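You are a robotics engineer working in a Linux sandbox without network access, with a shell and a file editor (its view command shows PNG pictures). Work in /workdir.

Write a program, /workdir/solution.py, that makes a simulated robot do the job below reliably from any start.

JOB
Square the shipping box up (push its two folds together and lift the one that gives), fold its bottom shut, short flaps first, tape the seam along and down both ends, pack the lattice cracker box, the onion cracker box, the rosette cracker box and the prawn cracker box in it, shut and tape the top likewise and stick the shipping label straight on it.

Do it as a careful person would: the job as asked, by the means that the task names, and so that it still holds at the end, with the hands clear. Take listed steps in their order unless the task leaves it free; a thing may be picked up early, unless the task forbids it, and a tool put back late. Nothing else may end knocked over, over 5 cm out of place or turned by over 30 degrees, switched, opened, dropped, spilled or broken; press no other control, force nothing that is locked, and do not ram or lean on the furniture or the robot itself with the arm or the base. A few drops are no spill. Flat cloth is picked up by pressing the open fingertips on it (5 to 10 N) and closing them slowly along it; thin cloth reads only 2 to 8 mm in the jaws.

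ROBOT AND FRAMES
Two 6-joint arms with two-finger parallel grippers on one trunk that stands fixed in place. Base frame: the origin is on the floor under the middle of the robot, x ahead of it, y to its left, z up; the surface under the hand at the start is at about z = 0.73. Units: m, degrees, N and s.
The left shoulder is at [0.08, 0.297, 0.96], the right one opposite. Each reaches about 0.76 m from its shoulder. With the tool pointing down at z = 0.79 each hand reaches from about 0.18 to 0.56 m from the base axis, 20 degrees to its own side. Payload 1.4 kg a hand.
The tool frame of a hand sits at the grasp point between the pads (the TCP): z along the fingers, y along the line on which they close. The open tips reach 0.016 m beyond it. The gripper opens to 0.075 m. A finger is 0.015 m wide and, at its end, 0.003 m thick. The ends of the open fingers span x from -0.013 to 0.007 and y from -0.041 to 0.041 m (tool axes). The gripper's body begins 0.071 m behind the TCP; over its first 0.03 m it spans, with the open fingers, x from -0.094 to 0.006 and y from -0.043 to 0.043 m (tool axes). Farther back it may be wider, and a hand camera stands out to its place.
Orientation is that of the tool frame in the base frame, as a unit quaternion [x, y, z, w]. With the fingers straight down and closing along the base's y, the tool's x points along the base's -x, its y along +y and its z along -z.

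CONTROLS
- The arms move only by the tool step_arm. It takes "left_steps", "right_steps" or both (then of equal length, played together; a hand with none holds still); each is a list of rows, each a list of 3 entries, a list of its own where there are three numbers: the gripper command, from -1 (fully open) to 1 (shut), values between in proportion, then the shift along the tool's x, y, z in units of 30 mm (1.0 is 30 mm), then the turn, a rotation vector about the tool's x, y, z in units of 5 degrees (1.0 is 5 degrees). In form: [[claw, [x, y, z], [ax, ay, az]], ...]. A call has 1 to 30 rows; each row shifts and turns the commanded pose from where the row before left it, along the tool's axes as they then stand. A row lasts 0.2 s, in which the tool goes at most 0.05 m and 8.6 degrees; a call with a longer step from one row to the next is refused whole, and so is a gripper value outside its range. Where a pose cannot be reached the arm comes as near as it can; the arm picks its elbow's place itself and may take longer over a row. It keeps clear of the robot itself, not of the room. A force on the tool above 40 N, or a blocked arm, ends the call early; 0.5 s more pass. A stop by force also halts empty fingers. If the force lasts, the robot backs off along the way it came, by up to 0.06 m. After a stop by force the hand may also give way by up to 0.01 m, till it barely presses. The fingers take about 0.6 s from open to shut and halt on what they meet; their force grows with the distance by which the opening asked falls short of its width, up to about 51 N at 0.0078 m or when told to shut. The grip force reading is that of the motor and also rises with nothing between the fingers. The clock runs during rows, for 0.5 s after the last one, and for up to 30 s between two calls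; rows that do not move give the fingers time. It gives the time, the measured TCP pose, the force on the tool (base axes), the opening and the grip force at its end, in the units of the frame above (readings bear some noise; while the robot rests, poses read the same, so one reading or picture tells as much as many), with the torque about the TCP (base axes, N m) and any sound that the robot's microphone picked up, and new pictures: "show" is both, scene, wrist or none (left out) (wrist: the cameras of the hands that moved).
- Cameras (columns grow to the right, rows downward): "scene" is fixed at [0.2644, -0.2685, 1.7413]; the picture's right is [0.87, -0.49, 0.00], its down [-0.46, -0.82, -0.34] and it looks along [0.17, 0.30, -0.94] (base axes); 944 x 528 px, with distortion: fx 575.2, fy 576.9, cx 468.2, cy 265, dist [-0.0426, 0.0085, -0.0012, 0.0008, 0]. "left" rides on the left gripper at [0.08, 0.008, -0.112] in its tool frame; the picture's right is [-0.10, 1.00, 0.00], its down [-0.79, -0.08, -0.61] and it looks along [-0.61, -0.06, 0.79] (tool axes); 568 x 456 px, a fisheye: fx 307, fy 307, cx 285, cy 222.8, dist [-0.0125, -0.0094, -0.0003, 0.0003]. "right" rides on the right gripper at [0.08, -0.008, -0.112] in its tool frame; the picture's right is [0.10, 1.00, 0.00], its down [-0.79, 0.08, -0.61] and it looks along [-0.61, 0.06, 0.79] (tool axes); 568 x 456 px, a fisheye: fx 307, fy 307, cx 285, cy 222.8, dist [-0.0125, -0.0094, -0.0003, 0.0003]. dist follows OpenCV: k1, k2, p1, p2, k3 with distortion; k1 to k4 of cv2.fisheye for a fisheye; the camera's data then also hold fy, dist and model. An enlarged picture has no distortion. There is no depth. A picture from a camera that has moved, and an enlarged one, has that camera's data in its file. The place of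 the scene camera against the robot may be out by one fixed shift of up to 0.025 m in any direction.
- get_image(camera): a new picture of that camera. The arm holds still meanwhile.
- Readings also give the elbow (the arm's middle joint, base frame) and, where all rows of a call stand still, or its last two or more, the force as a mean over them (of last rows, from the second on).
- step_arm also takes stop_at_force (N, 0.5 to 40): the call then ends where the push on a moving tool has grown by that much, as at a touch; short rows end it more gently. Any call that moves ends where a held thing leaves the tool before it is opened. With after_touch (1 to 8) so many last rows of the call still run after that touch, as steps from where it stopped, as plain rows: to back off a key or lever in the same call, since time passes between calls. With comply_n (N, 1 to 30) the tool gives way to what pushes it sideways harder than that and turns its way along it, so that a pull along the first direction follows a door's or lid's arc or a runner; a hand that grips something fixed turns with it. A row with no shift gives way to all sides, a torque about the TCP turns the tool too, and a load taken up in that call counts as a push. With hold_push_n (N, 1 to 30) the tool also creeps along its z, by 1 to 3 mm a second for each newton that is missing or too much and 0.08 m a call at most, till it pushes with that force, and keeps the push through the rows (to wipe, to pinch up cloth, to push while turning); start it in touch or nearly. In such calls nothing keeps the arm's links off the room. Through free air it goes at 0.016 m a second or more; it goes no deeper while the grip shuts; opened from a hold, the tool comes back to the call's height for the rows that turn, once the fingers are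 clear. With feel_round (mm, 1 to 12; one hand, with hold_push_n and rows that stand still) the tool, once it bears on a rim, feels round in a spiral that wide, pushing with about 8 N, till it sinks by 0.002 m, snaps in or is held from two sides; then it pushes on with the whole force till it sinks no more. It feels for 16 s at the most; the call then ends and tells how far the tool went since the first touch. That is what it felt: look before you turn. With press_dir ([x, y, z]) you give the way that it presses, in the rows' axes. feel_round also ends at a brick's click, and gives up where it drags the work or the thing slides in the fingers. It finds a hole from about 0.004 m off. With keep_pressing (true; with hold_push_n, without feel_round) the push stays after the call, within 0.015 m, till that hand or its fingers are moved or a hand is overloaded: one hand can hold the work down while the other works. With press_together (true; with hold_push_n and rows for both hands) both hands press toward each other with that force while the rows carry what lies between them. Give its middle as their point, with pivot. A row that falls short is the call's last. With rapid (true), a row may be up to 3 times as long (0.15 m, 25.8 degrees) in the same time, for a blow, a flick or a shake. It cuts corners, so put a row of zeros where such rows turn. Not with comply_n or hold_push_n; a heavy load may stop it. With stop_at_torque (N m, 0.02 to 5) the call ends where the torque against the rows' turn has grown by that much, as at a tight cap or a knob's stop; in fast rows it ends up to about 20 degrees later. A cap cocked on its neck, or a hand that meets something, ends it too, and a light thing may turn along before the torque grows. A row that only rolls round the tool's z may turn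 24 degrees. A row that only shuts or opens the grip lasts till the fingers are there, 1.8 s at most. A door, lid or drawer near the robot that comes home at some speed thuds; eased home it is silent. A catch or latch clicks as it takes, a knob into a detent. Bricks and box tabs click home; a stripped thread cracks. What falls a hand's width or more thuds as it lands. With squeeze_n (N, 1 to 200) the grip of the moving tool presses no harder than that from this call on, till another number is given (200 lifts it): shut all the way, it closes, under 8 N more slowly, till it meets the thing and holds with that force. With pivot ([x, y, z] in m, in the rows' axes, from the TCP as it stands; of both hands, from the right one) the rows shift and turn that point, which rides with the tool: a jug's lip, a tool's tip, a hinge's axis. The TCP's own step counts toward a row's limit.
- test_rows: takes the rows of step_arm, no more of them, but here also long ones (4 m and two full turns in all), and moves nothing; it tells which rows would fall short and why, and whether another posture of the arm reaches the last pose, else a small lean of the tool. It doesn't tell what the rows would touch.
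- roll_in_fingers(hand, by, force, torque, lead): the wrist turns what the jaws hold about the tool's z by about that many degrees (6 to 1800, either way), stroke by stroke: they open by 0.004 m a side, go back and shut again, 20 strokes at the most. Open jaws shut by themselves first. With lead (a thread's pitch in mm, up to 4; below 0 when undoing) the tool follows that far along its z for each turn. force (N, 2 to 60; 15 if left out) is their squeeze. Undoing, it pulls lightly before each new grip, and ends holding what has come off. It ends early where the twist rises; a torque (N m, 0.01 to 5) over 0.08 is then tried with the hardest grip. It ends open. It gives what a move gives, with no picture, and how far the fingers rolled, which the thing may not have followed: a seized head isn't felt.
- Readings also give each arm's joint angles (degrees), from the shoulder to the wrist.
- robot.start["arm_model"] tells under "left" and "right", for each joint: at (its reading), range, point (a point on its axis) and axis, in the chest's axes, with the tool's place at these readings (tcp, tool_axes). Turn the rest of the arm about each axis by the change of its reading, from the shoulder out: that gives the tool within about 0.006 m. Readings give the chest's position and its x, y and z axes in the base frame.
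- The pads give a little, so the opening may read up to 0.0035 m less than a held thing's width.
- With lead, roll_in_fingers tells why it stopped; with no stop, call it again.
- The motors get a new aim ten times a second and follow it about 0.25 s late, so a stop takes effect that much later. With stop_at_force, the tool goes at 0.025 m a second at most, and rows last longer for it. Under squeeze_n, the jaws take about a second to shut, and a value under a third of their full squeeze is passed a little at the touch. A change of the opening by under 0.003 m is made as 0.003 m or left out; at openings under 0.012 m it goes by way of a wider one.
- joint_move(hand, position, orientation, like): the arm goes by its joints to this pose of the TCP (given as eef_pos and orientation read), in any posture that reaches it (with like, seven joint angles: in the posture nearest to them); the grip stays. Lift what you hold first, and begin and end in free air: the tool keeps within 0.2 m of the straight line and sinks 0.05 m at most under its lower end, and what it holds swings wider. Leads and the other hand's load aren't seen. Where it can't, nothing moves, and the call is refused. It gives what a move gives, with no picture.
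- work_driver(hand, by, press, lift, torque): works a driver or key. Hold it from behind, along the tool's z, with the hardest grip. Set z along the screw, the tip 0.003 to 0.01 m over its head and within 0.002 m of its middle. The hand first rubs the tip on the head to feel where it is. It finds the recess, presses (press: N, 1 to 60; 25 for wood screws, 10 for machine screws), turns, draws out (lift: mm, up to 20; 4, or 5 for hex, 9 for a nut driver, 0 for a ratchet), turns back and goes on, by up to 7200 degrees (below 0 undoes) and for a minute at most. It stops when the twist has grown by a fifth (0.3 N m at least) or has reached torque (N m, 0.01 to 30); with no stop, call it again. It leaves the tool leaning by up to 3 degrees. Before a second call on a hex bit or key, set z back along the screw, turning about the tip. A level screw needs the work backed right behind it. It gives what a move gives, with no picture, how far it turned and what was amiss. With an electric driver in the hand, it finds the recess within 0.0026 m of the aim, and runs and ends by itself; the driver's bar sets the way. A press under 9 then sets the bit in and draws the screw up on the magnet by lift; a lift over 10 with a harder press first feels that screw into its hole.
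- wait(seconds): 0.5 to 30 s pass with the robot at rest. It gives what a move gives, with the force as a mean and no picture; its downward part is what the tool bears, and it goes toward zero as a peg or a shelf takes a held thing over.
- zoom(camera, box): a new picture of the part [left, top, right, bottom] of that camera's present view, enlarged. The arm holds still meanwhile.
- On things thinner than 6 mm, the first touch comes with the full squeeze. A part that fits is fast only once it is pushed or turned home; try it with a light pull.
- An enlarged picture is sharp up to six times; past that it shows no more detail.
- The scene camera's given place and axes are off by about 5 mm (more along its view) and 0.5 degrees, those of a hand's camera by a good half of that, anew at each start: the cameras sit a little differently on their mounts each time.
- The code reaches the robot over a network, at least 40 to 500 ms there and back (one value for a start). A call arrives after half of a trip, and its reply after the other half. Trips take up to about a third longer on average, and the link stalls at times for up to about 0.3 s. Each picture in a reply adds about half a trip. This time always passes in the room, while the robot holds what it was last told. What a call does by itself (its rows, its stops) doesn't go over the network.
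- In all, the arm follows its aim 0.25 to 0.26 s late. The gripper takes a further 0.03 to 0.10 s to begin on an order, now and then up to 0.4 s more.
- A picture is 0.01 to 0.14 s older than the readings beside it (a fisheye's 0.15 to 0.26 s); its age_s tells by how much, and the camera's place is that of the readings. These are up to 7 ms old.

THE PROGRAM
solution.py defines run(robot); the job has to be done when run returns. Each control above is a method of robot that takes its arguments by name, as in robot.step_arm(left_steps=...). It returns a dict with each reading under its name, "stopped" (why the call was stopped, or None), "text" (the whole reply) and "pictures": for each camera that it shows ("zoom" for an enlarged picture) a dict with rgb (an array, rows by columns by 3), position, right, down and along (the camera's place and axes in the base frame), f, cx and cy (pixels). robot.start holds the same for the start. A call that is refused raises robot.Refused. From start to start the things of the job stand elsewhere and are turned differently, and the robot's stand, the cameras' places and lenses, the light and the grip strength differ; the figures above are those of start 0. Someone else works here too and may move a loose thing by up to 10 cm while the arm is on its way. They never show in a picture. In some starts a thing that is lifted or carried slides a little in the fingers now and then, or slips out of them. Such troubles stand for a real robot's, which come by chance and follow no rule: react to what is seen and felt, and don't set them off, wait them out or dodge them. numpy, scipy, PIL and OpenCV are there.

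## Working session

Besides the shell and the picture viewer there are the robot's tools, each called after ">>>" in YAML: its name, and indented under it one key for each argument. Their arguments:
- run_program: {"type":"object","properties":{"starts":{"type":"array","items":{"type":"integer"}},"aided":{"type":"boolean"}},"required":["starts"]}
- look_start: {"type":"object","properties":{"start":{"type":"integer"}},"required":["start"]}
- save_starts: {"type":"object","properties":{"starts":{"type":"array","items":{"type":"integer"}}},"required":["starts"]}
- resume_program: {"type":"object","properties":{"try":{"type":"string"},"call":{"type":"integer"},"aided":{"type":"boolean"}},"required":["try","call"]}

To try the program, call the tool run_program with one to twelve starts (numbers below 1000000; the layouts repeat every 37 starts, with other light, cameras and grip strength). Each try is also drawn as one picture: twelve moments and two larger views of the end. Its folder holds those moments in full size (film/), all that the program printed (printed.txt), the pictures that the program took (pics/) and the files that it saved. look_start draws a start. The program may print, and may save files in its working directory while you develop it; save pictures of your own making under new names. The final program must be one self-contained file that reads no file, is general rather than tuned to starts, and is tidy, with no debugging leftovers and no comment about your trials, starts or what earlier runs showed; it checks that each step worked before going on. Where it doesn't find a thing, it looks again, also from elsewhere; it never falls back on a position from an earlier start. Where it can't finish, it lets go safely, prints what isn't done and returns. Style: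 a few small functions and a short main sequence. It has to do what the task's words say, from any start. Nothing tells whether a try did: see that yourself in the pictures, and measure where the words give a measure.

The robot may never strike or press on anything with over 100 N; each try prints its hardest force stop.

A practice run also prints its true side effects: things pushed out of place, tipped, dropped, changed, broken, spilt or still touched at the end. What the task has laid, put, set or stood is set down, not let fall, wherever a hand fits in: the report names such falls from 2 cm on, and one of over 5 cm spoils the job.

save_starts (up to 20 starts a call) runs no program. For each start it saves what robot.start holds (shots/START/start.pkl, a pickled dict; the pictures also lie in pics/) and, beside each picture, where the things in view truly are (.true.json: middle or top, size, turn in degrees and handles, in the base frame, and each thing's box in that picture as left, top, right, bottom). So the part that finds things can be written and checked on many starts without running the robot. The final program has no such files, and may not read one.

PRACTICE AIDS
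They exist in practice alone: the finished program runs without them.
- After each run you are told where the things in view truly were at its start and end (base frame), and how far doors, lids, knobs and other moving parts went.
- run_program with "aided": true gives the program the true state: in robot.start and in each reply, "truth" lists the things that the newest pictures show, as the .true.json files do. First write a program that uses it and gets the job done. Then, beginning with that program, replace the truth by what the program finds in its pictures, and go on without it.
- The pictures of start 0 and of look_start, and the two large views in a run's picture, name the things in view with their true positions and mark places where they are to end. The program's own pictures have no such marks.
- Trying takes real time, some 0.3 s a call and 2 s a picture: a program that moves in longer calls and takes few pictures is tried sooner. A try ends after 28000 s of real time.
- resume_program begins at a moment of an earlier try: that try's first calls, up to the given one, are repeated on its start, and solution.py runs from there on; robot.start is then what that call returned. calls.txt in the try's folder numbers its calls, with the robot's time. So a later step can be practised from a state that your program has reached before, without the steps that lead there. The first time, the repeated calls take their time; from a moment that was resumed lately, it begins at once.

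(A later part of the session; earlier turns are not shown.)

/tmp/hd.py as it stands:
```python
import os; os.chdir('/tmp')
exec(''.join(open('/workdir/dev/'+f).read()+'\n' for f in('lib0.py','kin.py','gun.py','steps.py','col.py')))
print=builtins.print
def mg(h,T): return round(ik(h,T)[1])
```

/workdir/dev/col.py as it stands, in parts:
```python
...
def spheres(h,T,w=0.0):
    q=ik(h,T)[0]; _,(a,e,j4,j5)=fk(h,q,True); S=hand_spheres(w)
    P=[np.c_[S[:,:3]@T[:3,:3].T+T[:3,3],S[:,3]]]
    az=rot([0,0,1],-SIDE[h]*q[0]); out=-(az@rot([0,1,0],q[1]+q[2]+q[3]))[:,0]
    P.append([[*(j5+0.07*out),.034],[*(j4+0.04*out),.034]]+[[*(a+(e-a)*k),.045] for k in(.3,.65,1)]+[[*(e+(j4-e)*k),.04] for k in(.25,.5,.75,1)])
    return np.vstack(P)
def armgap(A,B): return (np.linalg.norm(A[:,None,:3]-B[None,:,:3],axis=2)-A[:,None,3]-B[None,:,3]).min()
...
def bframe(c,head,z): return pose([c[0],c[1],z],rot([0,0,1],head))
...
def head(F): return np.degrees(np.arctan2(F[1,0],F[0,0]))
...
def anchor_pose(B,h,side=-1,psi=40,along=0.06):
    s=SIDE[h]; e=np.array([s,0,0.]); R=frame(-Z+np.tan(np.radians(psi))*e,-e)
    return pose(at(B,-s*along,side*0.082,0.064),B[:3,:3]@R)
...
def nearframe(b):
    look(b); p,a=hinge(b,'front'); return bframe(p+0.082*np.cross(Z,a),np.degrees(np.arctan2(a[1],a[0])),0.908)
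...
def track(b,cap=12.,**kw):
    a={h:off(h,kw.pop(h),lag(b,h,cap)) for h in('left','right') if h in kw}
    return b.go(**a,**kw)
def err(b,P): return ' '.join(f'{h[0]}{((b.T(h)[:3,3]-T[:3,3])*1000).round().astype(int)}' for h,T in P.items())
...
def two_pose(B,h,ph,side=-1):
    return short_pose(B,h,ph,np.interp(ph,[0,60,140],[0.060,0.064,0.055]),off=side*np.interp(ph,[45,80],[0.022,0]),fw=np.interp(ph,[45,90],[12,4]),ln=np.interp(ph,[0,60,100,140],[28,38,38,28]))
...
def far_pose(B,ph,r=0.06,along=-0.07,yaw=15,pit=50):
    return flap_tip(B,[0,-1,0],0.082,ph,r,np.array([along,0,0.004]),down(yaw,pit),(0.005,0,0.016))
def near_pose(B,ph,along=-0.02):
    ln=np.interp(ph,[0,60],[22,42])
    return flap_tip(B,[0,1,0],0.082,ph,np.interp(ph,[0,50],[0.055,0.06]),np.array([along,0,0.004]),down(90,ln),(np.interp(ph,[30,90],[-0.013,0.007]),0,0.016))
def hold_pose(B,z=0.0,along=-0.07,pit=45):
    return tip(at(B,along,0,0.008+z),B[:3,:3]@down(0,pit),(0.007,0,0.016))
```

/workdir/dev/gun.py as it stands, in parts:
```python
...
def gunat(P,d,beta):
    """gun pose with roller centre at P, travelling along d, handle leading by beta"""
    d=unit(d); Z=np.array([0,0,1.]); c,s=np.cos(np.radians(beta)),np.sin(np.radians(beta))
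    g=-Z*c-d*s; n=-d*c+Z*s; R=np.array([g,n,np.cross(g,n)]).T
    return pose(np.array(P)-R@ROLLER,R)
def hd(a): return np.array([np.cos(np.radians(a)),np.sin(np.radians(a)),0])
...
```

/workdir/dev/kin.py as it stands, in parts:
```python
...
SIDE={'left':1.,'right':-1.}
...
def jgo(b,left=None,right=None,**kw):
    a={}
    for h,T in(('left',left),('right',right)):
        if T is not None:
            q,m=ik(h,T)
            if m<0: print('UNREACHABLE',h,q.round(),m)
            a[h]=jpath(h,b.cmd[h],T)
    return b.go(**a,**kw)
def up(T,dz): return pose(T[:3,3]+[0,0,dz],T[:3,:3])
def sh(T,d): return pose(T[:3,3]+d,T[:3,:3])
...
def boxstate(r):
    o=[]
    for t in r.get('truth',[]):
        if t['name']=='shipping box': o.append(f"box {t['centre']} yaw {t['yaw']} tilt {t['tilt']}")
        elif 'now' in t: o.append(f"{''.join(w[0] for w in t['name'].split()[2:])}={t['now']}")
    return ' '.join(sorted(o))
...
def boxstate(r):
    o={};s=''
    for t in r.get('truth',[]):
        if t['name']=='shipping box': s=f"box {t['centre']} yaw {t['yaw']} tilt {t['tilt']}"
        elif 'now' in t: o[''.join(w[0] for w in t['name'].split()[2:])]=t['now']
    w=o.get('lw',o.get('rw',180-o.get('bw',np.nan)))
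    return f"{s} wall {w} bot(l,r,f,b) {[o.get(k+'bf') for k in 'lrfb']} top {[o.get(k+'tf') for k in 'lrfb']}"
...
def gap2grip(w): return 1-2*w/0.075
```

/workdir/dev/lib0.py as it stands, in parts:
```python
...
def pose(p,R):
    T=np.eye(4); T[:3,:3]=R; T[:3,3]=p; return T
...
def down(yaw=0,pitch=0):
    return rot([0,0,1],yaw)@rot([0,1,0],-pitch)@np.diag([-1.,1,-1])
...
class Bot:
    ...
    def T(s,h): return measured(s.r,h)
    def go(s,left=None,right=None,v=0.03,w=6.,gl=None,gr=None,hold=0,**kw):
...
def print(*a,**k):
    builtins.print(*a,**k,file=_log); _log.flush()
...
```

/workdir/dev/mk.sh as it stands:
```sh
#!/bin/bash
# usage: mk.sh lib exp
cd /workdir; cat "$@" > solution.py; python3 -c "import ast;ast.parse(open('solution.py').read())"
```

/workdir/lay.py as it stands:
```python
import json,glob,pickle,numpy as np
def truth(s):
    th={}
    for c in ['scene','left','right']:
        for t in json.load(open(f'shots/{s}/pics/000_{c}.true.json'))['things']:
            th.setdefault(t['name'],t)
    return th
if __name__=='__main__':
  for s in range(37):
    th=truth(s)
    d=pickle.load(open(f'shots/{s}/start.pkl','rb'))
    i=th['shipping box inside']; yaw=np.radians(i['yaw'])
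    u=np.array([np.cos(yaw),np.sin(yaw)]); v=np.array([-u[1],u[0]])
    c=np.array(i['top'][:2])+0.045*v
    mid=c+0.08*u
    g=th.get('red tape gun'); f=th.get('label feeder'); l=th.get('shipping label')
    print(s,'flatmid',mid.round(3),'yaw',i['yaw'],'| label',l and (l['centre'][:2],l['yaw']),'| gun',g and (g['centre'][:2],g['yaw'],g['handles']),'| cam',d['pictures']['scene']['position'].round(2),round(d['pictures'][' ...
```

View /workdir/start0/pics/000_scene.png

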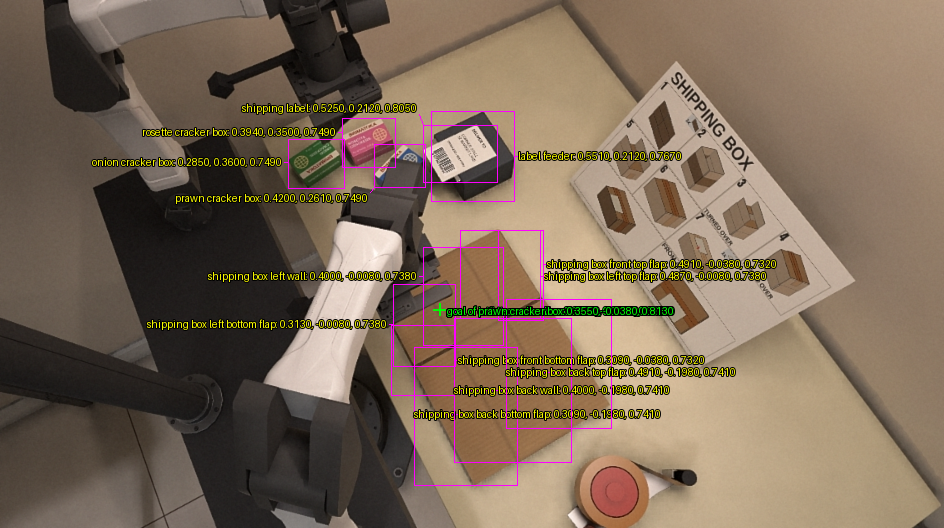

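```bash
cd /workdir && python3 lay.py | cut -c1-200; ls runs/044_start25/pics | tail -5; cat shots/0/pics/*scene*.true.json | python3 -c "
import sys,json
d=json.load(sys.stdin)
for t in (d if isinstance(d,list) else d.get('things',d)): print({k:v for k,v in t.items() if k!='box'})" | cut -c1-330
```

```text
0 flatmid [ 0.4   -0.118] yaw -90.0 | label ([0.525, 0.212], -90.0) | gun None | cam [ 0.26 -0.27  1.74] 575 L [0.31 0.25 1.03] R [ 0.27 -0.02  0.95]
1 flatmid [ 0.355 -0.168] yaw -70.0 | label ([0.514, 0.154], -88.0) | gun None | cam [0.24 0.02 1.81] 515 L [0.31 0.24 1.01] R [ 0.27 -0.01  0.95]
2 flatmid [ 0.5   -0.168] yaw -90.0 | label ([0.625, 0.162], -90.0) | gun None | cam [0.34 0.14 1.8 ] 440 L [0.28 0.18 0.99] R [ 0.27 -0.04  0.98]
3 flatmid [ 0.524 -0.126] yaw -70.0 | label ([0.644, 0.243], -107.0) | gun None | cam [ 0.19 -0.19  1.72] 577 L [0.35 0.31 0.97] R [ 0.27 -0.01  0.95]
4 flatmid [ 0.436 -0.136] yaw -75.0 | label ([0.648, 0.145], -66.0) | gun None | cam [ 0.23 -0.21  2.09] 675 L [0.38 0.33 0.95] R [ 0.27 -0.05  1.  ]
5 flatmid [ 0.494 -0.161] yaw -72.0 | label ([0.675, 0.216], -64.0) | gun None | cam [0.4  0.26 1.77] 423 L [0.34 0.2  0.95] R [ 0.26 -0.08  1.  ]
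6 flatmid [ 0.256 -0.278] yaw -164.0 | label ([0.562, -0.119], -130.0) | gun None | cam [-0.2  -0.2   2.09] 675 L [0.27 0.03 0.95] R [ 0.34 -0.3   0.98]
7 flatmid [ 0.416 -0.108] yaw -126.0 | label ([0.552, 0.203], -100.0) | gun None | cam [ 0.23 -0.22  1.74] 586 L [0.28 0.28 1.02] R [ 0.27 -0.05  0.95]
8 flatmid [ 0.526 -0.182] yaw -61.0 | label ([0.617, 0.159], -91.0) | gun None | cam [ 0.28 -0.2   1.74] 610 L [0.35 0.18 0.95] R [ 0.32 -0.1   0.95]
9 flatmid [ 0.435 -0.246] yaw -108.0 | label ([0.718, -0.053], -123.0) | gun ([0.248, -0.459], -22.0, [[0.155, -0.44, 0.759]]) | cam [0.26 0.2  2.15] 675 L [0.31 0.12 0.99] R [ 0.29 -0.16  0.97]
10 flatmid [ 0.35  -0.212] yaw -78.0 | label ([0.561, 0.074], -67.0) | gun None | cam [ 0.19 -0.36  1.74] 533 L [0.29 0.17 1.02] R [ 0.27 -0.06  0.97]
11 flatmid [ 0.448 -0.236] yaw -75.0 | label ([0.606, 0.197], -80.0) | gun None | cam [ 0.14 -0.36  2.08] 675 L [0.3  0.16 1.02] R [ 0.31 -0.12  0.98]
12 flatmid [ 0.51  -0.097] yaw 3.0 | label ([0.644, 0.121], -88.0) | gun None | cam [ 0.25 -0.17  1.79] 642 L [0.35 0.19 0.95] R [ 0.26 -0.08  1.  ]
13 flatmid [ 0.5   -0.168] yaw -90.0 | label ([0.625, 0.162], -90.0) | gun None | cam [ 0.12 -0.35  2.08] 675 L [0.31 0.24 0.95] R [ 0.32 -0.08  0.95]
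14 flatmid [ 0.484 -0.106] yaw -87.0 | label ([0.66, 0.126], -100.0) | gun None | cam [ 0.35 -0.26  1.78] 526 L [0.38 0.32 0.95] R [ 0.27 -0.04  0.97]
15 flatmid [ 0.477 -0.082] yaw -88.0 | label ([0.641, 0.232], -110.0) | gun None | cam [0.31 0.   1.83] 531 L [0.3  0.26 0.97] R [ 0.27 -0.01  0.95]
16 flatmid [ 0.405 -0.155] yaw -100.0 | label ([0.568, 0.188], -93.0) | gun None | cam [ 0.08 -0.27  2.1 ] 675 L [0.32 0.23 0.97] R [ 0.27 -0.04  0.99]
17 flatmid [ 0.5   -0.168] yaw -90.0 | label ([0.625, 0.162], -90.0) | gun None | cam [0.05 0.2  2.07] 674 L [0.33 0.22 1.  ] R [ 0.32 -0.1   0.98]
18 flatmid [ 0.352 -0.212] yaw -105.0 | label ([0.709, -0.069], -98.0) | gun ([0.194, -0.438], -34.0, [[0.107, -0.401, 0.759]]) | cam [0.24 0.12 1.79] 507 L [0.26 0.46 0.98] R [ 0.37 -0.19  0.95]
19 flatmid [ 0.401 -0.202] yaw -81.0 | label ([0.494, 0.203], -71.0) | gun None | cam [ 0.24 -0.31  1.73] 501 L [0.29 0.17 1.01] R [ 0.27 -0.05  0.95]
20 flatmid [ 0.45  -0.168] yaw -90.0 | label ([0.575, 0.162], -90.0) | gun None | cam [ 0.12 -0.3   2.08] 675 L [0.32 0.23 0.98] R [ 0.27 -0.02  0.95]
21 flatmid [ 0.349 -0.309] yaw -133.0 | label ([0.681, -0.095], -144.0) | gun None | cam [0.07 0.07 2.22] 675 L [0.29 0.42 0.94] R [ 0.33 -0.22  1.  ]
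22 flatmid [ 0.395 -0.202] yaw -110.0 | label ([0.696, -0.087], -138.0) | gun ([0.201, -0.379], -45.0, [[0.124, -0.325, 0.759]]) | cam [0.07 0.2  2.09] 675 L [0.35 0.18 0.95] R [ 0.35 -0.18  0.95]
23 flatmid [ 0.305 -0.26 ] yaw -135.0 | label ([0.627, -0.115], -135.0) | gun None | cam [0.18 0.24 2.16] 675 L [0.28 0.43 0.94] R [ 0.35 -0.17  0.95]
24 flatmid [ 0.435 -0.15 ] yaw -87.0 | label ([0.568, 0.172], -90.0) | gun None | cam [ 0.29 -0.8   1.43] 598 L [0.31 0.25 0.98] R [ 0.27 -0.04  0.95]
25 flatmid [ 0.479 -0.158] yaw -96.0 | label ([0.665, 0.283], -54.0) | gun None | cam [0.33 0.06 1.8 ] 604 L [0.37 0.25 0.95] R [ 0.27 -0.04  0.95]
26 flatmid [ 0.513 -0.153] yaw -98.0 | label ([0.575, 0.162], -90.0) | gun None | cam [ 0.28 -0.11  1.79] 643 L [0.36 0.25 0.95] R [ 0.32 -0.1   0.95]
27 flatmid [ 0.414 -0.155] yaw -100.0 | label ([0.594, 0.14], -79.0) | gun None | cam [ 0.09 -0.35  2.08] 675 L [0.28 0.27 1.01] R [ 0.27 -0.05  0.95]
28 flatmid [ 0.396 -0.271] yaw -157.0 | label ([0.719, -0.138], -101.0) | gun ([0.155, -0.478], -41.0, [[0.074, -0.429, 0.759]]) | cam [0.59 0.18 1.82] 458 L [0.29 0.43 0.96] R [ 0.35 -0.27  0.95]
29 flatmid [ 0.511 -0.199] yaw -88.0 | label ([0.729, 0.07], -122.0) | gun None | cam [ 0.38 -0.21  1.78] 617 L [0.3  0.14 0.99] R [ 0.33 -0.08  0.95]
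30 flatmid [ 0.497 -0.101] yaw -73.0 | label ([0.671, 0.152], -70.0) | gun None | cam [ 0.28 -0.19  1.74] 628 L [0.32 0.24 0.95] R [ 0.27 -0.02  0.95]
31 flatmid [ 0.266 -0.252] yaw -131.0 | label ([0.554, -0.097], -130.0) | gun None | cam [-0.19 -0.48  1.5 ] 510 L [0.31 0.14 0.99] R [ 0.37 -0.22  0.95]
32 flatmid [ 0.45  -0.118] yaw -90.0 | label ([0.575, 0.212], -90.0) | gun None | cam [ 0.29 -0.19  1.77] 611 L [0.34 0.26 1.  ] R [ 0.27 -0.05  0.95]
33 flatmid [ 0.467 -0.158] yaw -106.0 | label ([0.602, 0.307], -87.0) | gun None | cam [ 0.34 -0.11  1.76] 520 L [0.37 0.31 0.95] R [ 0.27 -0.03  0.99]
34 flatmid [ 0.405 -0.275] yaw -151.0 | label ([0.732, -0.115], -138.0) | gun ([0.156, -0.497], -14.0, [[0.061, -0.491, 0.759]]) | cam [0.3  0.23 2.12] 668 L [0.31 0.1  0.95] R [ 0.33 -0.21  0.99]
35 flatmid [ 0.508 -0.17 ] yaw -124.0 | label ([0.619, 0.1], -85.0) | gun None | cam [ 0.32 -0.23  1.75] 590 L [0.3  0.14 1.01] R [ 0.32 -0.1   0.95]
36 flatmid [ 0.282 -0.223] yaw -148.0 | label ([0.68, -0.017], -132.0) | gun None | cam [0.28 0.18 1.81] 488 L [0.27 0.45 0.95] R [ 0.38 -0.22  0.95]
093_scene.png
100_scene.json
100_scene.png
101_scene.json
101_scene.png
{'name': 'shipping box', 'centre': [0.4, -0.038, 0.732], 'size': [0.22, 0.101, 0.004], 'yaw': -90.0, 'tilt': 0, 'foot_top_z': [0.73, 0.733]}
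{'name': 'lattice cracker box', 'centre': [0.329, 0.128, 0.749], 'size': [0.085, 0.054, 0.038], 'yaw': 60.0, 'tilt': 0, 'foot_top_z': [0.73, 0.768]}
{'name': 'shipping box inside', 'top': [0.355, -0.038, 0.813], 'size': [0.208, 0.148], 'yaw': -90.0}
{'name': 'onion cracker box', 'centre': [0.285, 0.36, 0.749], 'size': [0.085, 0.054, 0.038], 'yaw': -170.0, 'tilt': 0, 'foot_top_z': [0.73, 0.768]}
{'name': 'rosette cracker box', 'centre': [0.394, 0.35, 0.749], 'size': [0.085, 0.054, 0.038], 'yaw': -1.0, 'tilt': 0, 'foot_top_z': [0.73, 0.768]}
{'name': 'prawn cracker box', 'centre': [0.42, 0.261, 0.749], 'size': [0.085, 0.054, 0.038], 'yaw': 22.0, 'tilt': 0, 'foot_top_z': [0.73, 0.768]}
{'name': 'shipping label', 'centre': [0.525, 0.212, 0.805], 'size': [0.076, 0.114, 0.0], 'yaw': -90.0, 'tilt': 0, 'foot_top_z': [0.804, 0.806]}
{'name': 'shipping box left bottom flap', 'centre': [0.313, -0.008, 0.738], 'handles': [[0.28, -0.033, 0.739]], 'moves': 'turns', 'axis': [0.0, -1.0, 0.03], 'pivot': [0.353, -0.008, 0.738], 'now': 0.0, 'shut_open': [90.0, 0.0]}
{'name': 'shipping box front bottom flap', 'centre': [0.309, -0.038, 0.732], 'handles': [[0.276, -0.002, 0.732]], 'moves': 'turns', 'axis': [0.0, 1.0, 0.0], 'pivot': [0.349, -0.038, 0.732], 'now': 0.0, 'shut_open': [90.0, 0.0]}
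{'name': 'shipping box left wall', 'centre': [0.4, -0.008, 0.738], 'moves': 'turns', 'axis': [-1.0, 0.0, 0.0], 'pivot': [0.4, -0.088, 0.739], 'now': 2.0, 'shut_open': [90.0, 0.0]}
{'name': 'shipping box back bottom flap', 'centre': [0.309, -0.198, 0.741], 'handles': [[0.276, -0.233, 0.741]], 'moves': 'turns', 'axis': [0.0, -1.0, 0.0], 'pivot': [0.349, -0.198, 0.741], 'now': 0.0, 'shut_open': [90.0, 0.0]}
{'name': 'shipping box left top flap', 'centre': [0.487, -0.008, 0.738], 'handles': [[0.52, -0.008, 0.738]], 'moves': 'turns', 'axis': [0.0, 1.0, -0.03], 'pivot': [0.447, -0.008, 0.738], 'now': 0.0, 'shut_open': [90.0, 0.0]}
{'name': 'shipping box back wall', 'centre': [0.4, -0.198, 0.741], 'moves': 'turns', 'axis': [-1.0, 0.0, 0.0], 'pivot': [0.4, -0.308, 0.739], 'now': 178.0, 'shut_open': [90.0, 0.0]}
{'name': 'shipping box front top flap', 'centre': [0.491, -0.038, 0.732], 'handles': [[0.524, -0.038, 0.732]], 'moves': 'turns', 'axis': [0.0, -1.0, 0.0], 'pivot': [0.451, -0.038, 0.732], 'now': 0.0, 'shut_open': [90.0, 0.0]}
{'name': 'shipping box back top flap', 'centre': [0.491, -0.198, 0.741], 'handles': [[0.524, -0.198, 0.741]], 'moves': 'turns', 'axis': [0.0, 1.0, 0.0], 'pivot': [0.451, -0.198, 0.741], 'now': 0.0, 'shut_open': [90.0, 0.0]}
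{'name': 'label feeder', 'centre': [0.551, 0.212, 0.767], 'size': [0.12, 0.118, 0.075], 'yaw': -90.0, 'tilt': 0, 'foot_top_z': [0.73, 0.805]}
```

```bash
cd /workdir && cat > /tmp/t1.py <<'EOF'
exec(open('/tmp/hd.py').read())
def tapeposes(c,head,ztop,b0=-25,b1=50):
    a=hd(head); C=np.array([c[0],c[1],ztop]); d=-a; r=0.012
    S=C+a*(0.112+r); E=C-a*(0.112+r)
    return [gunat(S-0.06*Z+0.03*a,d,b0),gunat(S-0.06*Z,d,b0),gunat(S+r*Z,d,b0),gunat(C+r*Z,d,15),gunat(E+r*Z,d,b1),gunat(E-0.06*Z,d,b1),gunat(E-0.06*Z,d,25)]
for pit in(15,30,45,60):
  H=pose([0.04,0,-0.004],down(0,pit))
  for zt in(0.917,0.837):
    print('pit',pit,'z',zt,' rows: radius .34...58; cols: heading rel. azimuth -130..-40')
    for rad in(0.34,0.38,0.42,0.46,0.50,0.54,0.58):
        print(rad,[min(mg('right',G@H) for G in tapeposes((0.06+rad,-0.3),h,zt)) for h in range(-130,-30,10)])
EOF
python3 /tmp/t1.py
```

```text
pit 15 z 0.917  rows: radius .34...58; cols: heading rel. azimuth -130..-40
0.34 [-45, -54, -60, -59, -62, -59, -50, -38, -31, -26]
0.38 [-45, -59, -62, -55, -57, -61, -56, -45, -30, -43]
0.42 [-51, -59, -59, -53, -54, -59, -60, -51, -36, -62]
0.46 [-60, -61, -57, -52, -51, -56, -62, -55, -41, -84]
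0.5 [-57, -62, -57, -52, -50, -54, -60, -58, -54, -110]
0.54 [-77, -62, -56, -52, -48, -53, -58, -60, -81, -138]
0.58 [-105, -61, -56, -52, -48, -51, -56, -62, -111, -170]
pit 15 z 0.837  rows: radius .34...58; cols: heading rel. azimuth -130..-40
0.34 [-166, -54, -60, -59, -62, -59, -50, -38, -119, -100]
0.38 [-45, -59, -62, -55, -57, -61, -56, -45, -56, -134]
0.42 [-51, -59, -59, -53, -54, -59, -60, -51, -36, -52]
0.46 [-60, -61, -57, -52, -51, -56, -62, -55, -41, -74]
0.5 [-57, -62, -57, -52, -50, -54, -60, -58, -46, -100]
0.54 [-62, -62, -56, -52, -48, -53, -58, -60, -74, -129]
0.58 [-90, -61, -56, -52, -48, -51, -56, -62, -104, -161]
pit 30 z 0.917  rows: radius .34...58; cols: heading rel. azimuth -130..-40
0.34 [-60, -59, -57, -61, -53, -61, -54, -44, -33, -61]
0.38 [-79, -57, -60, -62, -60, -57, -49, -40, -43, -85]
0.42 [-102, -51, -58, -62, -62, -54, -46, -37, -65, -112]
0.46 [-127, -69, -55, -61, -59, -51, -43, -39, -89, -140]
0.5 [-154, -90, -56, -59, -61, -52, -42, -62, -115, -171]
0.54 [-182, -112, -61, -61, -61, -55, -45, -87, -144, -205]
0.58 [-212, -138, -73, -61, -60, -58, -59, -115, -176, -240]
pit 30 z 0.837  rows: radius .34...58; cols: heading rel. azimuth -130..-40
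0.34 [-60, -59, -57, -61, -53, -61, -54, -44, -33, -46]
0.38 [-59, -57, -60, -62, -60, -57, -49, -40, -30, -70]
0.42 [-81, -51, -58, -62, -62, -54, -46, -37, -50, -96]
0.46 [-106, -48, -55, -61, -59, -51, -43, -36, -74, -125]
0.5 [-132, -68, -56, -59, -61, -52, -42, -47, -100, -156]
0.54 [-160, -91, -61, -61, -61, -55, -45, -73, -129, -189]
0.58 [-191, -117, -59, -61, -60, -58, -48, -101, -161, -225]
pit 45 z 0.917  rows: radius .34...58; cols: heading rel. azimuth -130..-40
0.34 [-99, -64, -42, -52, -59, -47, -57, -54, -60, -91]
0.38 [-126, -86, -51, -54, -58, -53, -60, -55, -82, -118]
0.42 [-154, -110, -63, -56, -57, -58, -56, -67, -107, -148]
0.46 [-185, -136, -84, -57, -56, -62, -51, -90, -135, -181]
0.5 [-218, -163, -106, -58, -55, -59, -67, -115, -165, -216]
0.54 [-253, -193, -130, -68, -61, -56, -91, -143, -198, -253]
0.58 [-291, -225, -156, -89, -60, -67, -118, -173, -233, -292]
pit 45 z 0.837  rows: radius .34...58; cols: heading rel. azimuth -130..-40
0.34 [-76, -50, -42, -52, -59, -47, -57, -54, -59, -71]
0.38 [-103, -62, -51, -54, -58, -53, -60, -55, -61, -99]
0.42 [-131, -86, -58, -56, -57, -58, -56, -44, -87, -129]
0.46 [-162, -111, -61, -57, -56, -62, -51, -68, -115, -161]
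0.5 [-195, -139, -81, -58, -55, -59, -48, -94, -145, -196]
0.54 [-229, -168, -105, -60, -61, -56, -68, -123, -178, -233]
0.58 [-267, -200, -131, -65, -60, -54, -95, -154, -214, -272]
pit 60 z 0.917  rows: radius .34...58; cols: heading rel. azimuth -130..-40
0.34 [-138, -104, -69, -49, -59, -51, -47, -64, -94, -122]
0.38 [-168, -130, -90, -50, -61, -50, -54, -86, -120, -152]
0.42 [-200, -158, -113, -68, -62, -50, -72, -110, -148, -183]
0.46 [-235, -188, -139, -89, -61, -54, -95, -137, -178, -218]
0.5 [-272, -221, -167, -112, -60, -76, -120, -166, -211, -256]
0.54 [-311, -255, -196, -136, -77, -99, -148, -197, -247, -296]
0.58 [-353, -292, -228, -163, -99, -126, -178, -231, -285, -339]
pit 60 z 0.837  rows: radius .34...58; cols: heading rel. azimuth -130..-40
0.34 [-113, -78, -43, -45, -59, -51, -47, -59, -65, -96]
0.38 [-143, -104, -64, -48, -61, -50, -54, -57, -92, -126]
0.42 [-175, -132, -87, -49, -62, -50, -60, -81, -121, -159]
0.46 [-209, -162, -112, -62, -61, -52, -63, -108, -153, -195]
0.5 [-246, -194, -140, -84, -60, -56, -89, -138, -187, -233]
0.54 [-285, -229, -169, -109, -60, -67, -117, -171, -223, -273]
0.58 [-327, -266, -201, -136, -71, -93, -148, -205, -262, -315]
```

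```bash
cd /workdir && cat > /tmp/t1.py <<'EOF'
exec(open('/tmp/hd.py').read())
def tapeposes(c,head,ztop,b0=-25,b1=50):
    a=hd(head); C=np.array([c[0],c[1],ztop]); d=-a; r=0.012
    S=C+a*(0.112+r); E=C-a*(0.112+r)
    return [gunat(S-0.06*Z+0.03*a,d,b0),gunat(S-0.06*Z,d,b0),gunat(S+r*Z,d,b0),gunat(C+r*Z,d,15),gunat(E+r*Z,d,b1),gunat(E-0.06*Z,d,b1),gunat(E-0.06*Z,d,25)]
for pit in(0,15,30):
  H=pose([0.04,0,-0.004],down(180,-pit))
  for zt in(0.917,0.837):
    print('pit',pit,'z',zt,' cols: heading rel. azimuth -130..-40')
    for rad in(0.38,0.42,0.46,0.50,0.54,0.58):
        print(rad,[min(mg('right',G@H) for G in tapeposes((0.06+rad,-0.3),h,zt)) for h in range(-130,-30,10)])
EOF
python3 /tmp/t1.py
```

```text
pit 0 z 0.917  cols: heading rel. azimuth -130..-40
0.38 [3, 9, 19, 30, 30, 26, 18, 8, 0, -2]
0.42 [7, 14, 24, 32, 32, 28, 24, 13, 3, -26]
0.46 [-27, 20, 30, 33, 35, 30, 26, 18, -22, -55]
0.5 [-55, -19, 31, 35, 38, 32, 28, -4, -50, -85]
0.54 [-84, -45, 8, 38, 42, 35, 16, -40, -79, -118]
0.58 [-116, -74, -32, 24, 47, 30, -26, -69, -112, -154]
pit 0 z 0.837  cols: heading rel. azimuth -130..-40
0.38 [-11, -5, 0, 6, 11, 3, -5, -16, -37, -50]
0.42 [-7, -2, 3, 10, 15, 7, -1, -11, -24, -60]
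0.46 [-11, 1, 7, 13, 19, 11, 3, -6, -16, -48]
0.5 [-42, 5, 11, 17, 24, 15, 7, -1, -43, -79]
0.54 [-72, -33, 15, 22, 29, 20, 12, -34, -73, -112]
0.58 [-104, -61, -20, 27, 35, 25, -20, -62, -105, -147]
pit 15 z 0.917  cols: heading rel. azimuth -130..-40
0.38 [-72, -16, 15, 20, 25, 27, 22, 17, -37, -87]
0.42 [-86, -32, 18, 23, 29, 30, 24, -8, -56, -109]
0.46 [-105, -51, 7, 26, 33, 33, 20, -34, -79, -134]
0.5 [-129, -74, -29, 28, 36, 33, -17, -57, -105, -162]
0.54 [-156, -101, -52, 5, 39, 15, -40, -84, -135, -193]
0.58 [-187, -130, -79, -32, 27, -24, -66, -113, -167, -227]
pit 15 z 0.837  cols: heading rel. azimuth -130..-40
0.38 [-47, 10, 15, 20, 25, 27, 19, 11, -18, -67]
0.42 [-62, 4, 18, 23, 29, 30, 24, 16, -38, -89]
0.46 [-82, -30, 20, 26, 33, 33, 27, -17, -62, -115]
0.5 [-106, -54, 5, 29, 36, 35, 18, -41, -88, -143]
0.54 [-134, -80, -33, 26, 39, 33, -23, -68, -118, -175]
0.58 [-166, -109, -60, -5, 41, 11, -50, -98, -150, -209]
pit 30 z 0.917  cols: heading rel. azimuth -130..-40
0.38 [-151, -103, -53, 10, 21, 25, -19, -56, -96, -136]
0.42 [-177, -122, -67, -16, 24, 19, -35, -76, -120, -164]
0.46 [-206, -144, -84, -31, 26, -8, -54, -98, -146, -195]
0.5 [-236, -168, -104, -48, 17, -33, -76, -124, -174, -229]
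0.54 [-268, -195, -128, -69, -18, -55, -101, -151, -206, -265]
0.58 [-303, -225, -154, -92, -39, -79, -128, -181, -241, -304]
pit 30 z 0.837  cols: heading rel. azimuth -130..-40
0.38 [-124, -75, -25, 19, 21, 25, 28, -27, -68, -110]
0.42 [-150, -95, -40, 20, 24, 28, 11, -48, -93, -139]
0.46 [-178, -117, -57, 11, 26, 31, -25, -71, -121, -171]
0.5 [-208, -141, -78, -23, 29, 13, -48, -97, -150, -205]
0.54 [-241, -168, -102, -44, 23, -25, -73, -126, -183, -241]
0.58 [-275, -198, -128, -68, -13, -50, -101, -158, -218, -280]
```

```bash
cd /workdir
cat > /tmp/t2.py <<'EOF'
exec(open('/tmp/hd.py').read())
def tapeposes(c,head,ztop,b0=-25,b1=50):
    a=hd(head); C=np.array([c[0],c[1],ztop]); d=-a; r=0.012
    S=C+a*(0.112+r); E=C-a*(0.112+r)
    return [gunat(S-0.06*Z+0.03*a,d,b0),gunat(S+r*Z,d,b0),gunat(E+r*Z,d,b1),gunat(E-0.06*Z,d,b1),gunat(E-0.06*Z,d,25)]
H=pose([0.04,0,-0.004],down(180,-8))
def stage(B,c,h):
    a=B[:3,0]; o={}
    o['anc']=min(mg('left',anchor_pose(B,'left')),mg('right',anchor_pose(B,'right',along=0.07)))
    o['sr']=min(mg('right',two_pose(B,'right',p)) for p in(0,32,60,100,150))
    o['sl']=min(mg('left',two_pose(B,'left',p)) for p in(0,32,60,100,150))
    o['far']=max(min(mg('left',far_pose(B,p,along=-0.04,yaw=y,pit=pt)) for p in(-20,40,90)) for y,pt in((15,50),(30,55),(40,60),(25,62)))
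    o['near']=min(mg('right',near_pose(B,p,along=-0.04)) for p in(0,40,90))
    o['tape']=min(mg('right',G@H) for G in tapeposes(c,h,B[2,3]+0.009))
    return o
for x in(0.40,0.44,0.47):
  for y in(-0.05,-0.10,-0.15):
    s=''
    for h in(-90,-78,-66):
        o=[stage(bframe((x,y),h,z),(x,y),h) for z in(0.908,0.828)]
        s+=' | '+' '.join('%3d'%min(p[k] for p in o) for k in o[0])
    print(x,y,s)
EOF
python3 /tmp/t2.py
```

```text
0.4 -0.05  |  35  34  41  53  24 -21 |  21  26  45  54  30  19 |   7  14  47  49  33  26
0.4 -0.1  |  27  30  41  58  28   9 |  14  19  45  61  32  20 |   1   4  46  58  34  27
0.4 -0.15  |  18  23  41  53  30  15 |   6   8  44  63  33  22 |  -5  -5  44  61  32  29
0.44 -0.05  |  33  33  38  58  24 -29 |  18  23  44  57  30  23 |   2  11  46  57  33  31
0.44 -0.1  |  26  29  38  52  28  17 |  11  18  43  61  32  24 |  -3   4  45  62  35  32
0.44 -0.15  |  18  24  33  41  31  19 |   4   9  41  52  34  27 |  -9  -4  42  62  35  28
0.47 -0.05  |  31  31  35  51  23 -36 |  15  20  42  61  29  25 |  -2   6  45  60  33  34
0.47 -0.1  |  24  27  35  42  27  14 |   8  16  41  53  32  28 |  -7   2  44  63  35  36
0.47 -0.15  |  16  23  19  29  31  22 |   2  10  32  42  34  30 | -13  -4  38  53  35  29
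```

```bash
cd /workdir && ls dev; cat dev/e24.py; cat runs/044_start25/log.txt | cut -c1-190 | head -16; cat runs/043_start25/log.txt | cut -c1-190
```

```text
calchk.py
cam.py
col.py
crop.py
e1.py
e10.py
e11.py
e12.py
e13.py
e14.py
e15.py
e16.py
e17.py
e18.py
e19.py
e2.py
e20.py
e21.py
e22.py
e23.py
e24.py
e25.py
e3.py
e4.py
e5.py
e6.py
e7.py
e8.py
e9.py
gun.py
gunshape.py
kin.py
last.sh
lib0.py
mk.sh
mont.py
steps.py
def run(robot):
    b=Bot(robot,'038_start25'); A=anchor_pose(bframe((0.468,-0.03),-96,0.908),'left'); b.go(left=[up(b.cmd['left'],0.02),up(A,0.02),up(A,-0.003)])
    B=nearframe(b); print(B[:3,3],head(B))
    fold_short(b,B,'right',b.T('left'),show=(20,45,90,140))
    for k in(5,15): b.r=robot.wait(seconds=k); look(b); rep3(b,'wait',[])
0.0027
swap t=123.7 l[0.46  0.161 1.022] F[0 0 0] r[ 0.372 -0.096  0.969] F[-1  1  1] yaw -98 tilt 90 wall 87 bot [-1, 79, -0, -1] top [-, 0, 0, -] [0.381, -0.027, 0.862] 
0 l[ 0  0 -2] r[0 0 0] t=130.0 l[0.456 0.095 0.974] F[0 1 0] r[ 0.372 -0.096  0.969] F[ 0 -1 -2] yaw -97 tilt 90 wall 87 bot [-0, 79, -0, -1] top [-1, -, 0, -] [0.381, -0.027, 0.861] 
10 l[1 6 0] r[0 0 0] t=131.2 l[0.455 0.091 0.975] F[-1  1  0] r[ 0.372 -0.096  0.969] F[ 2 -1  0] yaw -97 tilt 90 wall 87 bot [2, 79, -0, -1] top [-1, -, 0, -] [0.381, -0.027, 0.861] 
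20 l[1 4 2] r[0 0 0] t=132.5 l[0.454 0.079 0.975] F[-2  3  0] r[ 0.372 -0.096  0.969] F[1 0 3] yaw -98 tilt 90 wall 87 bot [9, 79, -0, -1] top [-1, -, 0, -] [0.381, -0.027, 0.862] 
32 l[6 9 3] r[ 0 -1  0] t=133.7 l[0.458 0.071 0.971] F[0 5 3] r[ 0.372 -0.097  0.969] F[ 2 -3  3] yaw -98 tilt 90 wall 87 bot [13, 79, -0, -1] top [-1, -, 0, -] [0.381, -0.028, 0.861] 
45 l[11 17  0] r[ 0 -2  0] t=135.3 l[0.46  0.065 0.962] F[0 8 4] r[ 0.372 -0.098  0.969] F[ 0 -5  2] yaw -98 tilt 90 wall 87 bot [23, 79, -0, -1] top [-1, -, 0, -] [0.381, -0.029, 0.861] 
60 l[ 0 12 -1] r[-1 -2  0] t=137.1 l[0.457 0.043 0.951] F[0 9 3] r[ 0.372 -0.098  0.969] F[-2 -4  3] yaw -98 tilt 90 wall 87 bot [58, 78, -0, -1] top [-1, -, 0, -] [0.381, -0.03, 0.861] 
75 l[-6 -3  7] r[ 0 -3  0] t=138.3 l[0.459 0.018 0.947] F[-2  9  6] r[ 0.372 -0.1    0.969] F[ 1 -7  3] yaw -98 tilt 90 wall 87 bot [76, 67, -0, -1] top [-1, -, -0, -] [0.382, -0.031, 0.861]
90 l[ -7 -24   4] r[ 0 -3  0] t=139.8 l[ 0.461 -0.008  0.931] F[-3  2  1] r[ 0.372 -0.099  0.969] F[-2 -3  3] yaw -98 tilt 90 wall 87 bot [92, 67, -0, -1] top [-1, -, -0, -] [0.382, -0.031, 
115 l[ -3 -19   8] r[-2  6  0] t=141.6 l[0.466 0.003 0.911] F[ 0 -1  4] r[ 0.37  -0.09   0.969] F[-1  1  0] yaw -97 tilt 90 wall 87 bot [107, 67, -1, -1] top [-1, -, 0, -] [0.379, -0.021, 0.
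150 l[-2 -9 -3] r[-1  3  0] t=143.7 l[0.47  0.034 0.875] F[ 0 -3  3] r[ 0.371 -0.093  0.969] F[-2  1  1] yaw -96 tilt 90 wall 86 bot [146, 67, -1, -1] top [-1, -, 0, -] [0.378, -0.022, 0.862
back t=147.7 l[0.459 0.111 0.975] F[ 0 -1  0] r[ 0.371 -0.094  0.969] F[0 0 0] yaw -96 tilt 90 wall 87 bot [103, 67, -0, -1] top [-1, -, 0, -] [0.378, -0.022, 0.862] 
  clamp left [ 12.  56.  26.  77.  46. -64.] -3
[ 0.4657 -0.0314  0.908 ] -95.14276455788425
0 r[-3 -2 -1] l[1 2 0] t=94.2 l[0.394 0.036 0.977] F[1 1 2] r[ 0.427 -0.162  0.975] F[-3 -2 -1] yaw -95 tilt 90 wall 77 bot [-1, 7, 1, 0] top [-, 0, 0, -] [0.387, -0.022, 0.862] 
10 r[ 5 -3  2] l[ 1  1 -1] t=95.6 l[0.394 0.035 0.976] F[0 0 3] r[ 0.436 -0.152  0.978] F[-3 -3 -1] yaw -94 tilt 90 wall 83 bot [-1, 7, 1, 0] top [-, 0, 0, -] [0.387, -0.022, 0.862] 
20 r[ 3 -4  3] l[ 1  2 -1] t=96.8 l[0.393 0.036 0.976] F[0 2 1] r[ 0.436 -0.143  0.976] F[ 0 -3  1] yaw -94 tilt 90 wall 86 bot [-1, 11, 1, 0] top [-, 0, 0, -] [0.387, -0.021, 0.862] 
32 r[ 0 -9  1] l[ 1  3 -1] t=98.2 l[0.394 0.037 0.976] F[0 4 2] r[ 0.433 -0.136  0.969] F[ 0 -7  2] yaw -94 tilt 90 wall 86 bot [-1, 18, 1, 0] top [-, 0, 0, -] [0.387, -0.02, 0.861] 
45 r[ 4 -6  1] l[ 1  6 -1] t=99.7 l[0.394 0.04  0.976] F[1 6 3] r[ 0.439 -0.118  0.963] F[ 2 -8  3] yaw -94 tilt 90 wall 85 bot [-1, 37, 1, -0] top [-, 0, 0, -] [0.388, -0.016, 0.861] 
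60 r[-3 -8  4] l[ 1  9 -1] t=101.3 l[0.394 0.043 0.976] F[-1  7  0] r[ 0.443 -0.105  0.956] F[ -2 -12   6] yaw -95 tilt 90 wall 84 bot [-1, 49, 1, -2] top [-, 0, 0, -] [0.388, -0.013, 0.861]
75 r[-8 20 -5] l[-2  3 -1] t=102.7 l[0.39  0.037 0.976] F[-1  4  0] r[ 0.447 -0.069  0.934] F[-3 -3  1] yaw -94 tilt 90 wall 88 bot [-1, 84, 1, -1] top [-, 0, 0, -] [0.384, -0.018, 0.862] 
90 r[-6 21  6] l[-2  1 -1] t=104.2 l[0.39  0.035 0.976] F[-1  2  1] r[ 0.454 -0.064  0.933] F[-1  0  2] yaw -94 tilt 90 wall 87 bot [-1, 85, 1, -1] top [-, 0, 0, -] [0.385, -0.02, 0.861] 
115 r[ 0 17 16] l[ 3 -6  0] t=106.2 l[0.395 0.029 0.977] F[-1  0  1] r[ 0.459 -0.074  0.918] F[-2  0  4] yaw -95 tilt 90 wall 87 bot [-1, 94, 0, -1] top [-, 0, -1, -] [0.39, -0.028, 0.861] 
140 r[14  1  3] l[ 0 -6  0] t=108.1 l[0.392 0.028 0.977] F[ 0 -2 -2] r[ 0.472 -0.104  0.888] F[1 3 5] yaw -97 tilt 90 wall 87 bot [-1, 126, 0, -1] top [-, 0, -, 1] [0.383, -0.03, 0.862] 
back t=112.1 l[0.391 0.031 0.977] F[-1  0  0] r[ 0.432 -0.177  0.976] F[3 1 1] yaw -97 tilt 90 wall 87 bot [-1, 79, 1, -1] top [-, 0, 0, -] [0.381, -0.028, 0.862] 
wait t=118.1 yaw -97 tilt 90 wall 87 bot [-1, 79, 1, -1] top [-, 0, 0, -] [0.381, -0.028, 0.862] 
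wait t=134.4 yaw -97 tilt 90 wall 87 bot [-1, 79, 1, -1] top [-, 0, 0, -] [0.382, -0.027, 0.862] 
```

```bash
cd /workdir && cat > /tmp/t3.py <<'EOF'
exec(open('/tmp/hd.py').read())
B=bframe((0.462,-0.10),-84,0.908)
for al,an in((-0.04,-0.02),(-0.04,0.0),(-0.02,0.0)):
 for y,p in((15,55),(25,55),(5,60)):
  print(al,an,y,p,[(ph,mg('left',far_pose(B,ph,along=al,yaw=y,pit=p)),mg('right',near_pose(B,ph,an)),round(1000*armgap(spheres('left',far_pose(B,ph,along=al,yaw=y,pit=p)),spheres('right',near_pose(B,ph,an),0.07)))) for ph in(-20,0,45,70,90,100)])
print([mg('left',hold_pose(B,z,al)) for z in(0,0.08) for al in(-0.07,0,0.03)])
EOF
python3 /tmp/t3.py
```

```text
-0.04 -0.02 15 55 [(-20, 24, 32, 100), (0, 33, 31, 79), (45, 51, 53, 22), (70, 59, 64, 0), (90, 59, 66, -9), (100, 59, 64, -8)]
-0.04 -0.02 25 55 [(-20, 34, 32, 84), (0, 41, 31, 67), (45, 57, 53, 12), (70, 64, 64, -7), (90, 68, 66, -16), (100, 69, 64, -16)]
-0.04 -0.02 5 60 [(-20, 21, 32, 120), (0, 31, 31, 87), (45, 46, 53, 34), (70, 47, 64, 15), (90, 47, 66, 8), (100, 47, 64, 9)]
-0.04 0.0 15 55 [(-20, 24, 33, 117), (0, 33, 32, 84), (45, 51, 54, 32), (70, 59, 64, 15), (90, 59, 63, 9), (100, 59, 61, 10)]
-0.04 0.0 25 55 [(-20, 34, 33, 102), (0, 41, 32, 78), (45, 57, 54, 25), (70, 64, 64, 7), (90, 68, 63, 2), (100, 69, 61, 2)]
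-0.04 0.0 5 60 [(-20, 21, 33, 130), (0, 31, 32, 94), (45, 46, 54, 46), (70, 47, 64, 31), (90, 47, 63, 23), (100, 47, 61, 24)]
-0.02 0.0 15 55 [(-20, 18, 33, 103), (0, 27, 32, 79), (45, 47, 54, 22), (70, 55, 64, 0), (90, 59, 63, -9), (100, 60, 61, -8)]
-0.02 0.0 25 55 [(-20, 28, 33, 87), (0, 36, 32, 70), (45, 53, 54, 12), (70, 60, 64, -7), (90, 64, 63, -16), (100, 65, 61, -16)]
-0.02 0.0 5 60 [(-20, 15, 33, 125), (0, 26, 32, 87), (45, 47, 54, 34), (70, 48, 64, 15), (90, 49, 63, 8), (100, 49, 61, 9)]
[50, 32, 21, 31, 5, -22]
```

```bash
cd /workdir && cat >> dev/col.py <<'EOF'
def rep4(b,tag,hs=('left','right')):
    s=boxstate(b.r).replace('None','-'); import re
    print(f'{tag} t={b.r["time"]:.0f}',' '.join(f'{h[0]}F{np.round(b.r[h+"_contact_force"]).astype(int)}' for h in hs),re.sub(r'(?<=\d)\.\d(?=[,\] ])','',s[s.find('yaw'):s.find(' top')]).replace('(l,r,f,b)',''),s[4:s.find('yaw')])
def fold_short(b,B,h,A,show=(),top=152):
    o='left' if h=='right' else 'right'; e=SIDE[h]*B[:3,0]
    S=lambda ph: two_pose(B,h,ph)
    jgo(b,**{h:sh(S(0),-0.09*e),'g'+h[0]:gap2grip(0.062)}); b.go(**{h:sh(S(0),-0.02*e)},v=0.015)
    for ph in(0,15,30,45,60,75,95,120,top):
        P={h:S(ph),o:A}; track(b,cap=12 if ph<70 else 4,**P,v=0.01,**({'show':'scene'} if ph in show else {}))
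        if ph in(45,75,top): rep4(b,f'{ph} {err(b,P)}')
    b.go(**{h:[S(110),S(80),S(50),sh(S(30),-0.05*e+0.01*Z)],o:[A]*4},v=0.015,show='scene'); rep4(b,'back')
def swap(b):
    B=nearframe(b); a=B[:3,0]
    A=anchor_pose(B,'right',along=0.07); b.go(right=[sh(A,0.05*Z+0.04*a),A],gr=-0.6,v=0.02); track(b,right=A); b.go(gr=1,hold=2); print(b.r['right_grip_width'])
    b.go(gl=-0.6,hold=2); b.go(left=sh(b.cmd['left'],0.055*Z-0.05*a)); b.go(left=sh(two_pose(B,'left',0),-0.07*a+0.04*Z)); rep4(b,'swap')
def fold_long(b,B):
    a,c=B[:3,0],B[:3,1]
    L=lambda ph: far_pose(B,ph,r=np.interp(ph,[60,115],[0.06,0.055]),along=-0.04,yaw=np.interp(ph,[-20,45],[18,8]),pit=np.interp(ph,[60,115],[58,45])); R=lambda ph: near_pose(B,ph,-0.005)
    b.go(gr=-0.6,hold=2)
    b.go(left=[sh(L(-15),-0.08*a+0.03*Z),L(-15)],right=[sh(b.cmd['right'],0.055*Z+0.04*a),sh(R(0),-0.04*c+0.05*Z)],gl=1,v=0.02)
    b.go(right=sh(R(0),-0.02*c),gr=-0.9)
    for f,n in((0,0),(12,12),(25,25),(40,40),(60,40),(80,40),(100,40),(120,40),(80,40),(45,40),(40,60),(40,80),(40,100),(40,120),(40,80),(30,40),(-5,0)):
        P=dict(left=L(f),right=R(n)); track(b,cap=8 if max(f,n)<70 else 4,**P,v=0.01,**({'show':'scene'} if (f,n) in((40,40),(120,40),(40,120),(-5,0)) else {})); rep4(b,f'{f},{n} {err(b,P)}')
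EOF
cat > dev/e26.py <<'EOF'
def run(robot):
    b=Bot(robot,'038_start25'); A=anchor_pose(bframe((0.462,-0.10),-84,0.908),'left'); b.go(right=sh(b.cmd['right'],[0,-0.08,0.03])); b.go(left=[up(b.cmd['left'],0.02),up(A,0.02),up(A,-0.003)])
    B=nearframe(b); print(B[:3,3],head(B))
    fold_short(b,B,'right',b.T('left')); swap(b)
    fold_short(b,nearframe(b),'left',b.T('right'))
    fold_long(b,nearframe(b))
EOF
dev/mk.sh dev/lib0.py dev/kin.py dev/gun.py dev/steps.py dev/col.py dev/e26.py
```

```text
(no output)
```

>>> resume_program:
  try: "038_start25"
  call: 38
  aided: true

```text
start 25: the program ran to its end; ended at 185 s after 57 calls; force stops 0; side effects: order carton front bottom is still touched; order carton back bottom is still touched; picture: runs/045_start25/film.png
truly, at the start (base frame, m): shipping box middle [0.487, -0.078, 0.732], turned -96.0 degrees; lattice cracker box middle [0.438, 0.198, 0.749], turned -59.0 degrees; shipping box inside top [0.443, -0.074, 0.813], turned -96.0 degrees; onion cracker box middle [0.428, 0.38, 0.749], turned -116.0 degrees; rosette cracker box middle [0.608, 0.143, 0.749], turned 148.0 degrees; prawn cracker box middle [0.547, 0.274, 0.749], turned -74.0 degrees; shipping label middle [0.665, 0.283, 0.805], turned -54.0 degrees; shipping box left bottom flap middle [0.403, -0.04, 0.738], turned to 0.0 degrees (shut 90.0, open 0.0); shipping box front bottom flap middle [0.396, -0.069, 0.732], turned to 0.0 degrees (shut 90.0, open 0.0); shipping box back bottom flap middle [0.381, -0.229, 0.741], turned to 0.0 degrees (shut 90.0, open 0.0); shipping box left wall middle [0.49, -0.048, 0.738], turned to 2.0 degrees (shut 90.0, open 0.0); shipping box back wall middle [0.472, -0.238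, 0.741], turned to 178.0 degrees (shut 90.0, open 0.0); label feeder middle [0.686, 0.298, 0.767], turned -54.0 degrees; shipping box left top flap middle [0.577, -0.057, 0.738], turned to 0.0 degrees (shut 90.0, open 0.0); shipping box front top flap middle [0.578, -0.087, 0.732], turned to 0.0 degrees (shut 90.0, open 0.0); shipping box back top flap middle [0.562, -0.247, 0.741], turned to 0.0 degrees (shut 90.0, open 0.0)
truly, at the end (base frame, m): shipping box middle [0.349, -0.143, 0.902], turned -83.0 degrees; lattice cracker box middle [0.438, 0.198, 0.749], turned -59.0 degrees; onion cracker box middle [0.428, 0.38, 0.749], turned -116.0 degrees; rosette cracker box middle [0.612, 0.147, 0.749], turned 149.0 degrees; prawn cracker box middle [0.547, 0.274, 0.749], turned -74.0 degrees; shipping label middle [0.665, 0.283, 0.805], turned -54.0 degrees; shipping box front bottom flap middle [0.376, -0.141, 0.989], turned to 2.1 degrees (shut 90.0, open 0.0); shipping box back bottom flap middle [0.529, -0.129, 0.945], turned to 2.7 degrees (shut 90.0, open 0.0); shipping box left bottom flap middle [0.439, -0.031, 0.963], turned to 9.6 degrees (shut 90.0, open 0.0); shipping box left wall middle [0.415, -0.026, 0.88], turned to 87.6 degrees (shut 90.0, open 0.0); shipping box right bottom flap middle [0.45, -0.207, 0.924], turned to 89.5 degrees (shut 90.0, open 0.0); shipping box back wall middle [0.506, -0.132, 0.857], turned to 92.4 degrees (shut 90.0, open 0.0); shipping box front top flap middle [0.322, -0.146, 0.815], turned to -4.0 degrees (shut 90.0, open 0.0); shipping box right wall middle [0.44, -0.249, 0.879], turned to 87.6 degrees (shut 90.0, open 0.0); shipping box left top flap middle [0.391, -0.028, 0.796], turned to -1.2 degrees (shut 90.0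, open 0.0); shipping box back top flap middle [0.48, -0.134, 0.769], turned to 2.0 degrees (shut 90.0, open 0.0)
truly, parts that move: shipping box left bottom flap turns from 90 (shut) to 0 (open) degrees: 0 at the start, -1.1 to 22.4 on the way, 9.6 at the end; shipping box front bottom flap turns from 90 (shut) to 0 (open) degrees: 0 at the start, -1.2 to 2.2 on the way, 2.1 at the end; shipping box back bottom flap turns from 90 (shut) to 0 (open) degrees: 0 at the start, -1.9 to 2.8 on the way, 2.7 at the end; shipping box left wall turns from 90 (shut) to 0 (open) degrees: 2 at the start, 2 to 87.6 on the way, 87.6 at the end; shipping box back wall turns from 90 (shut) to 0 (open) degrees: 178 at the start, 92.4 to 178 on the way, 92.4 at the end; shipping box left top flap turns from 90 (shut) to 0 (open) degrees: 0 at the start, -1.3 to 0 on the way, -1.2 at the end; shipping box front top flap turns from 90 (shut) to 0 (open) degrees: 0 at the start, -19.9 to 0.8 on the way, -4 at the end; shipping box back top flap turns from 90 (shut) to 0 (open) degrees: 0 at the start, 0 to 12.6 on the way, 2 at the end
```

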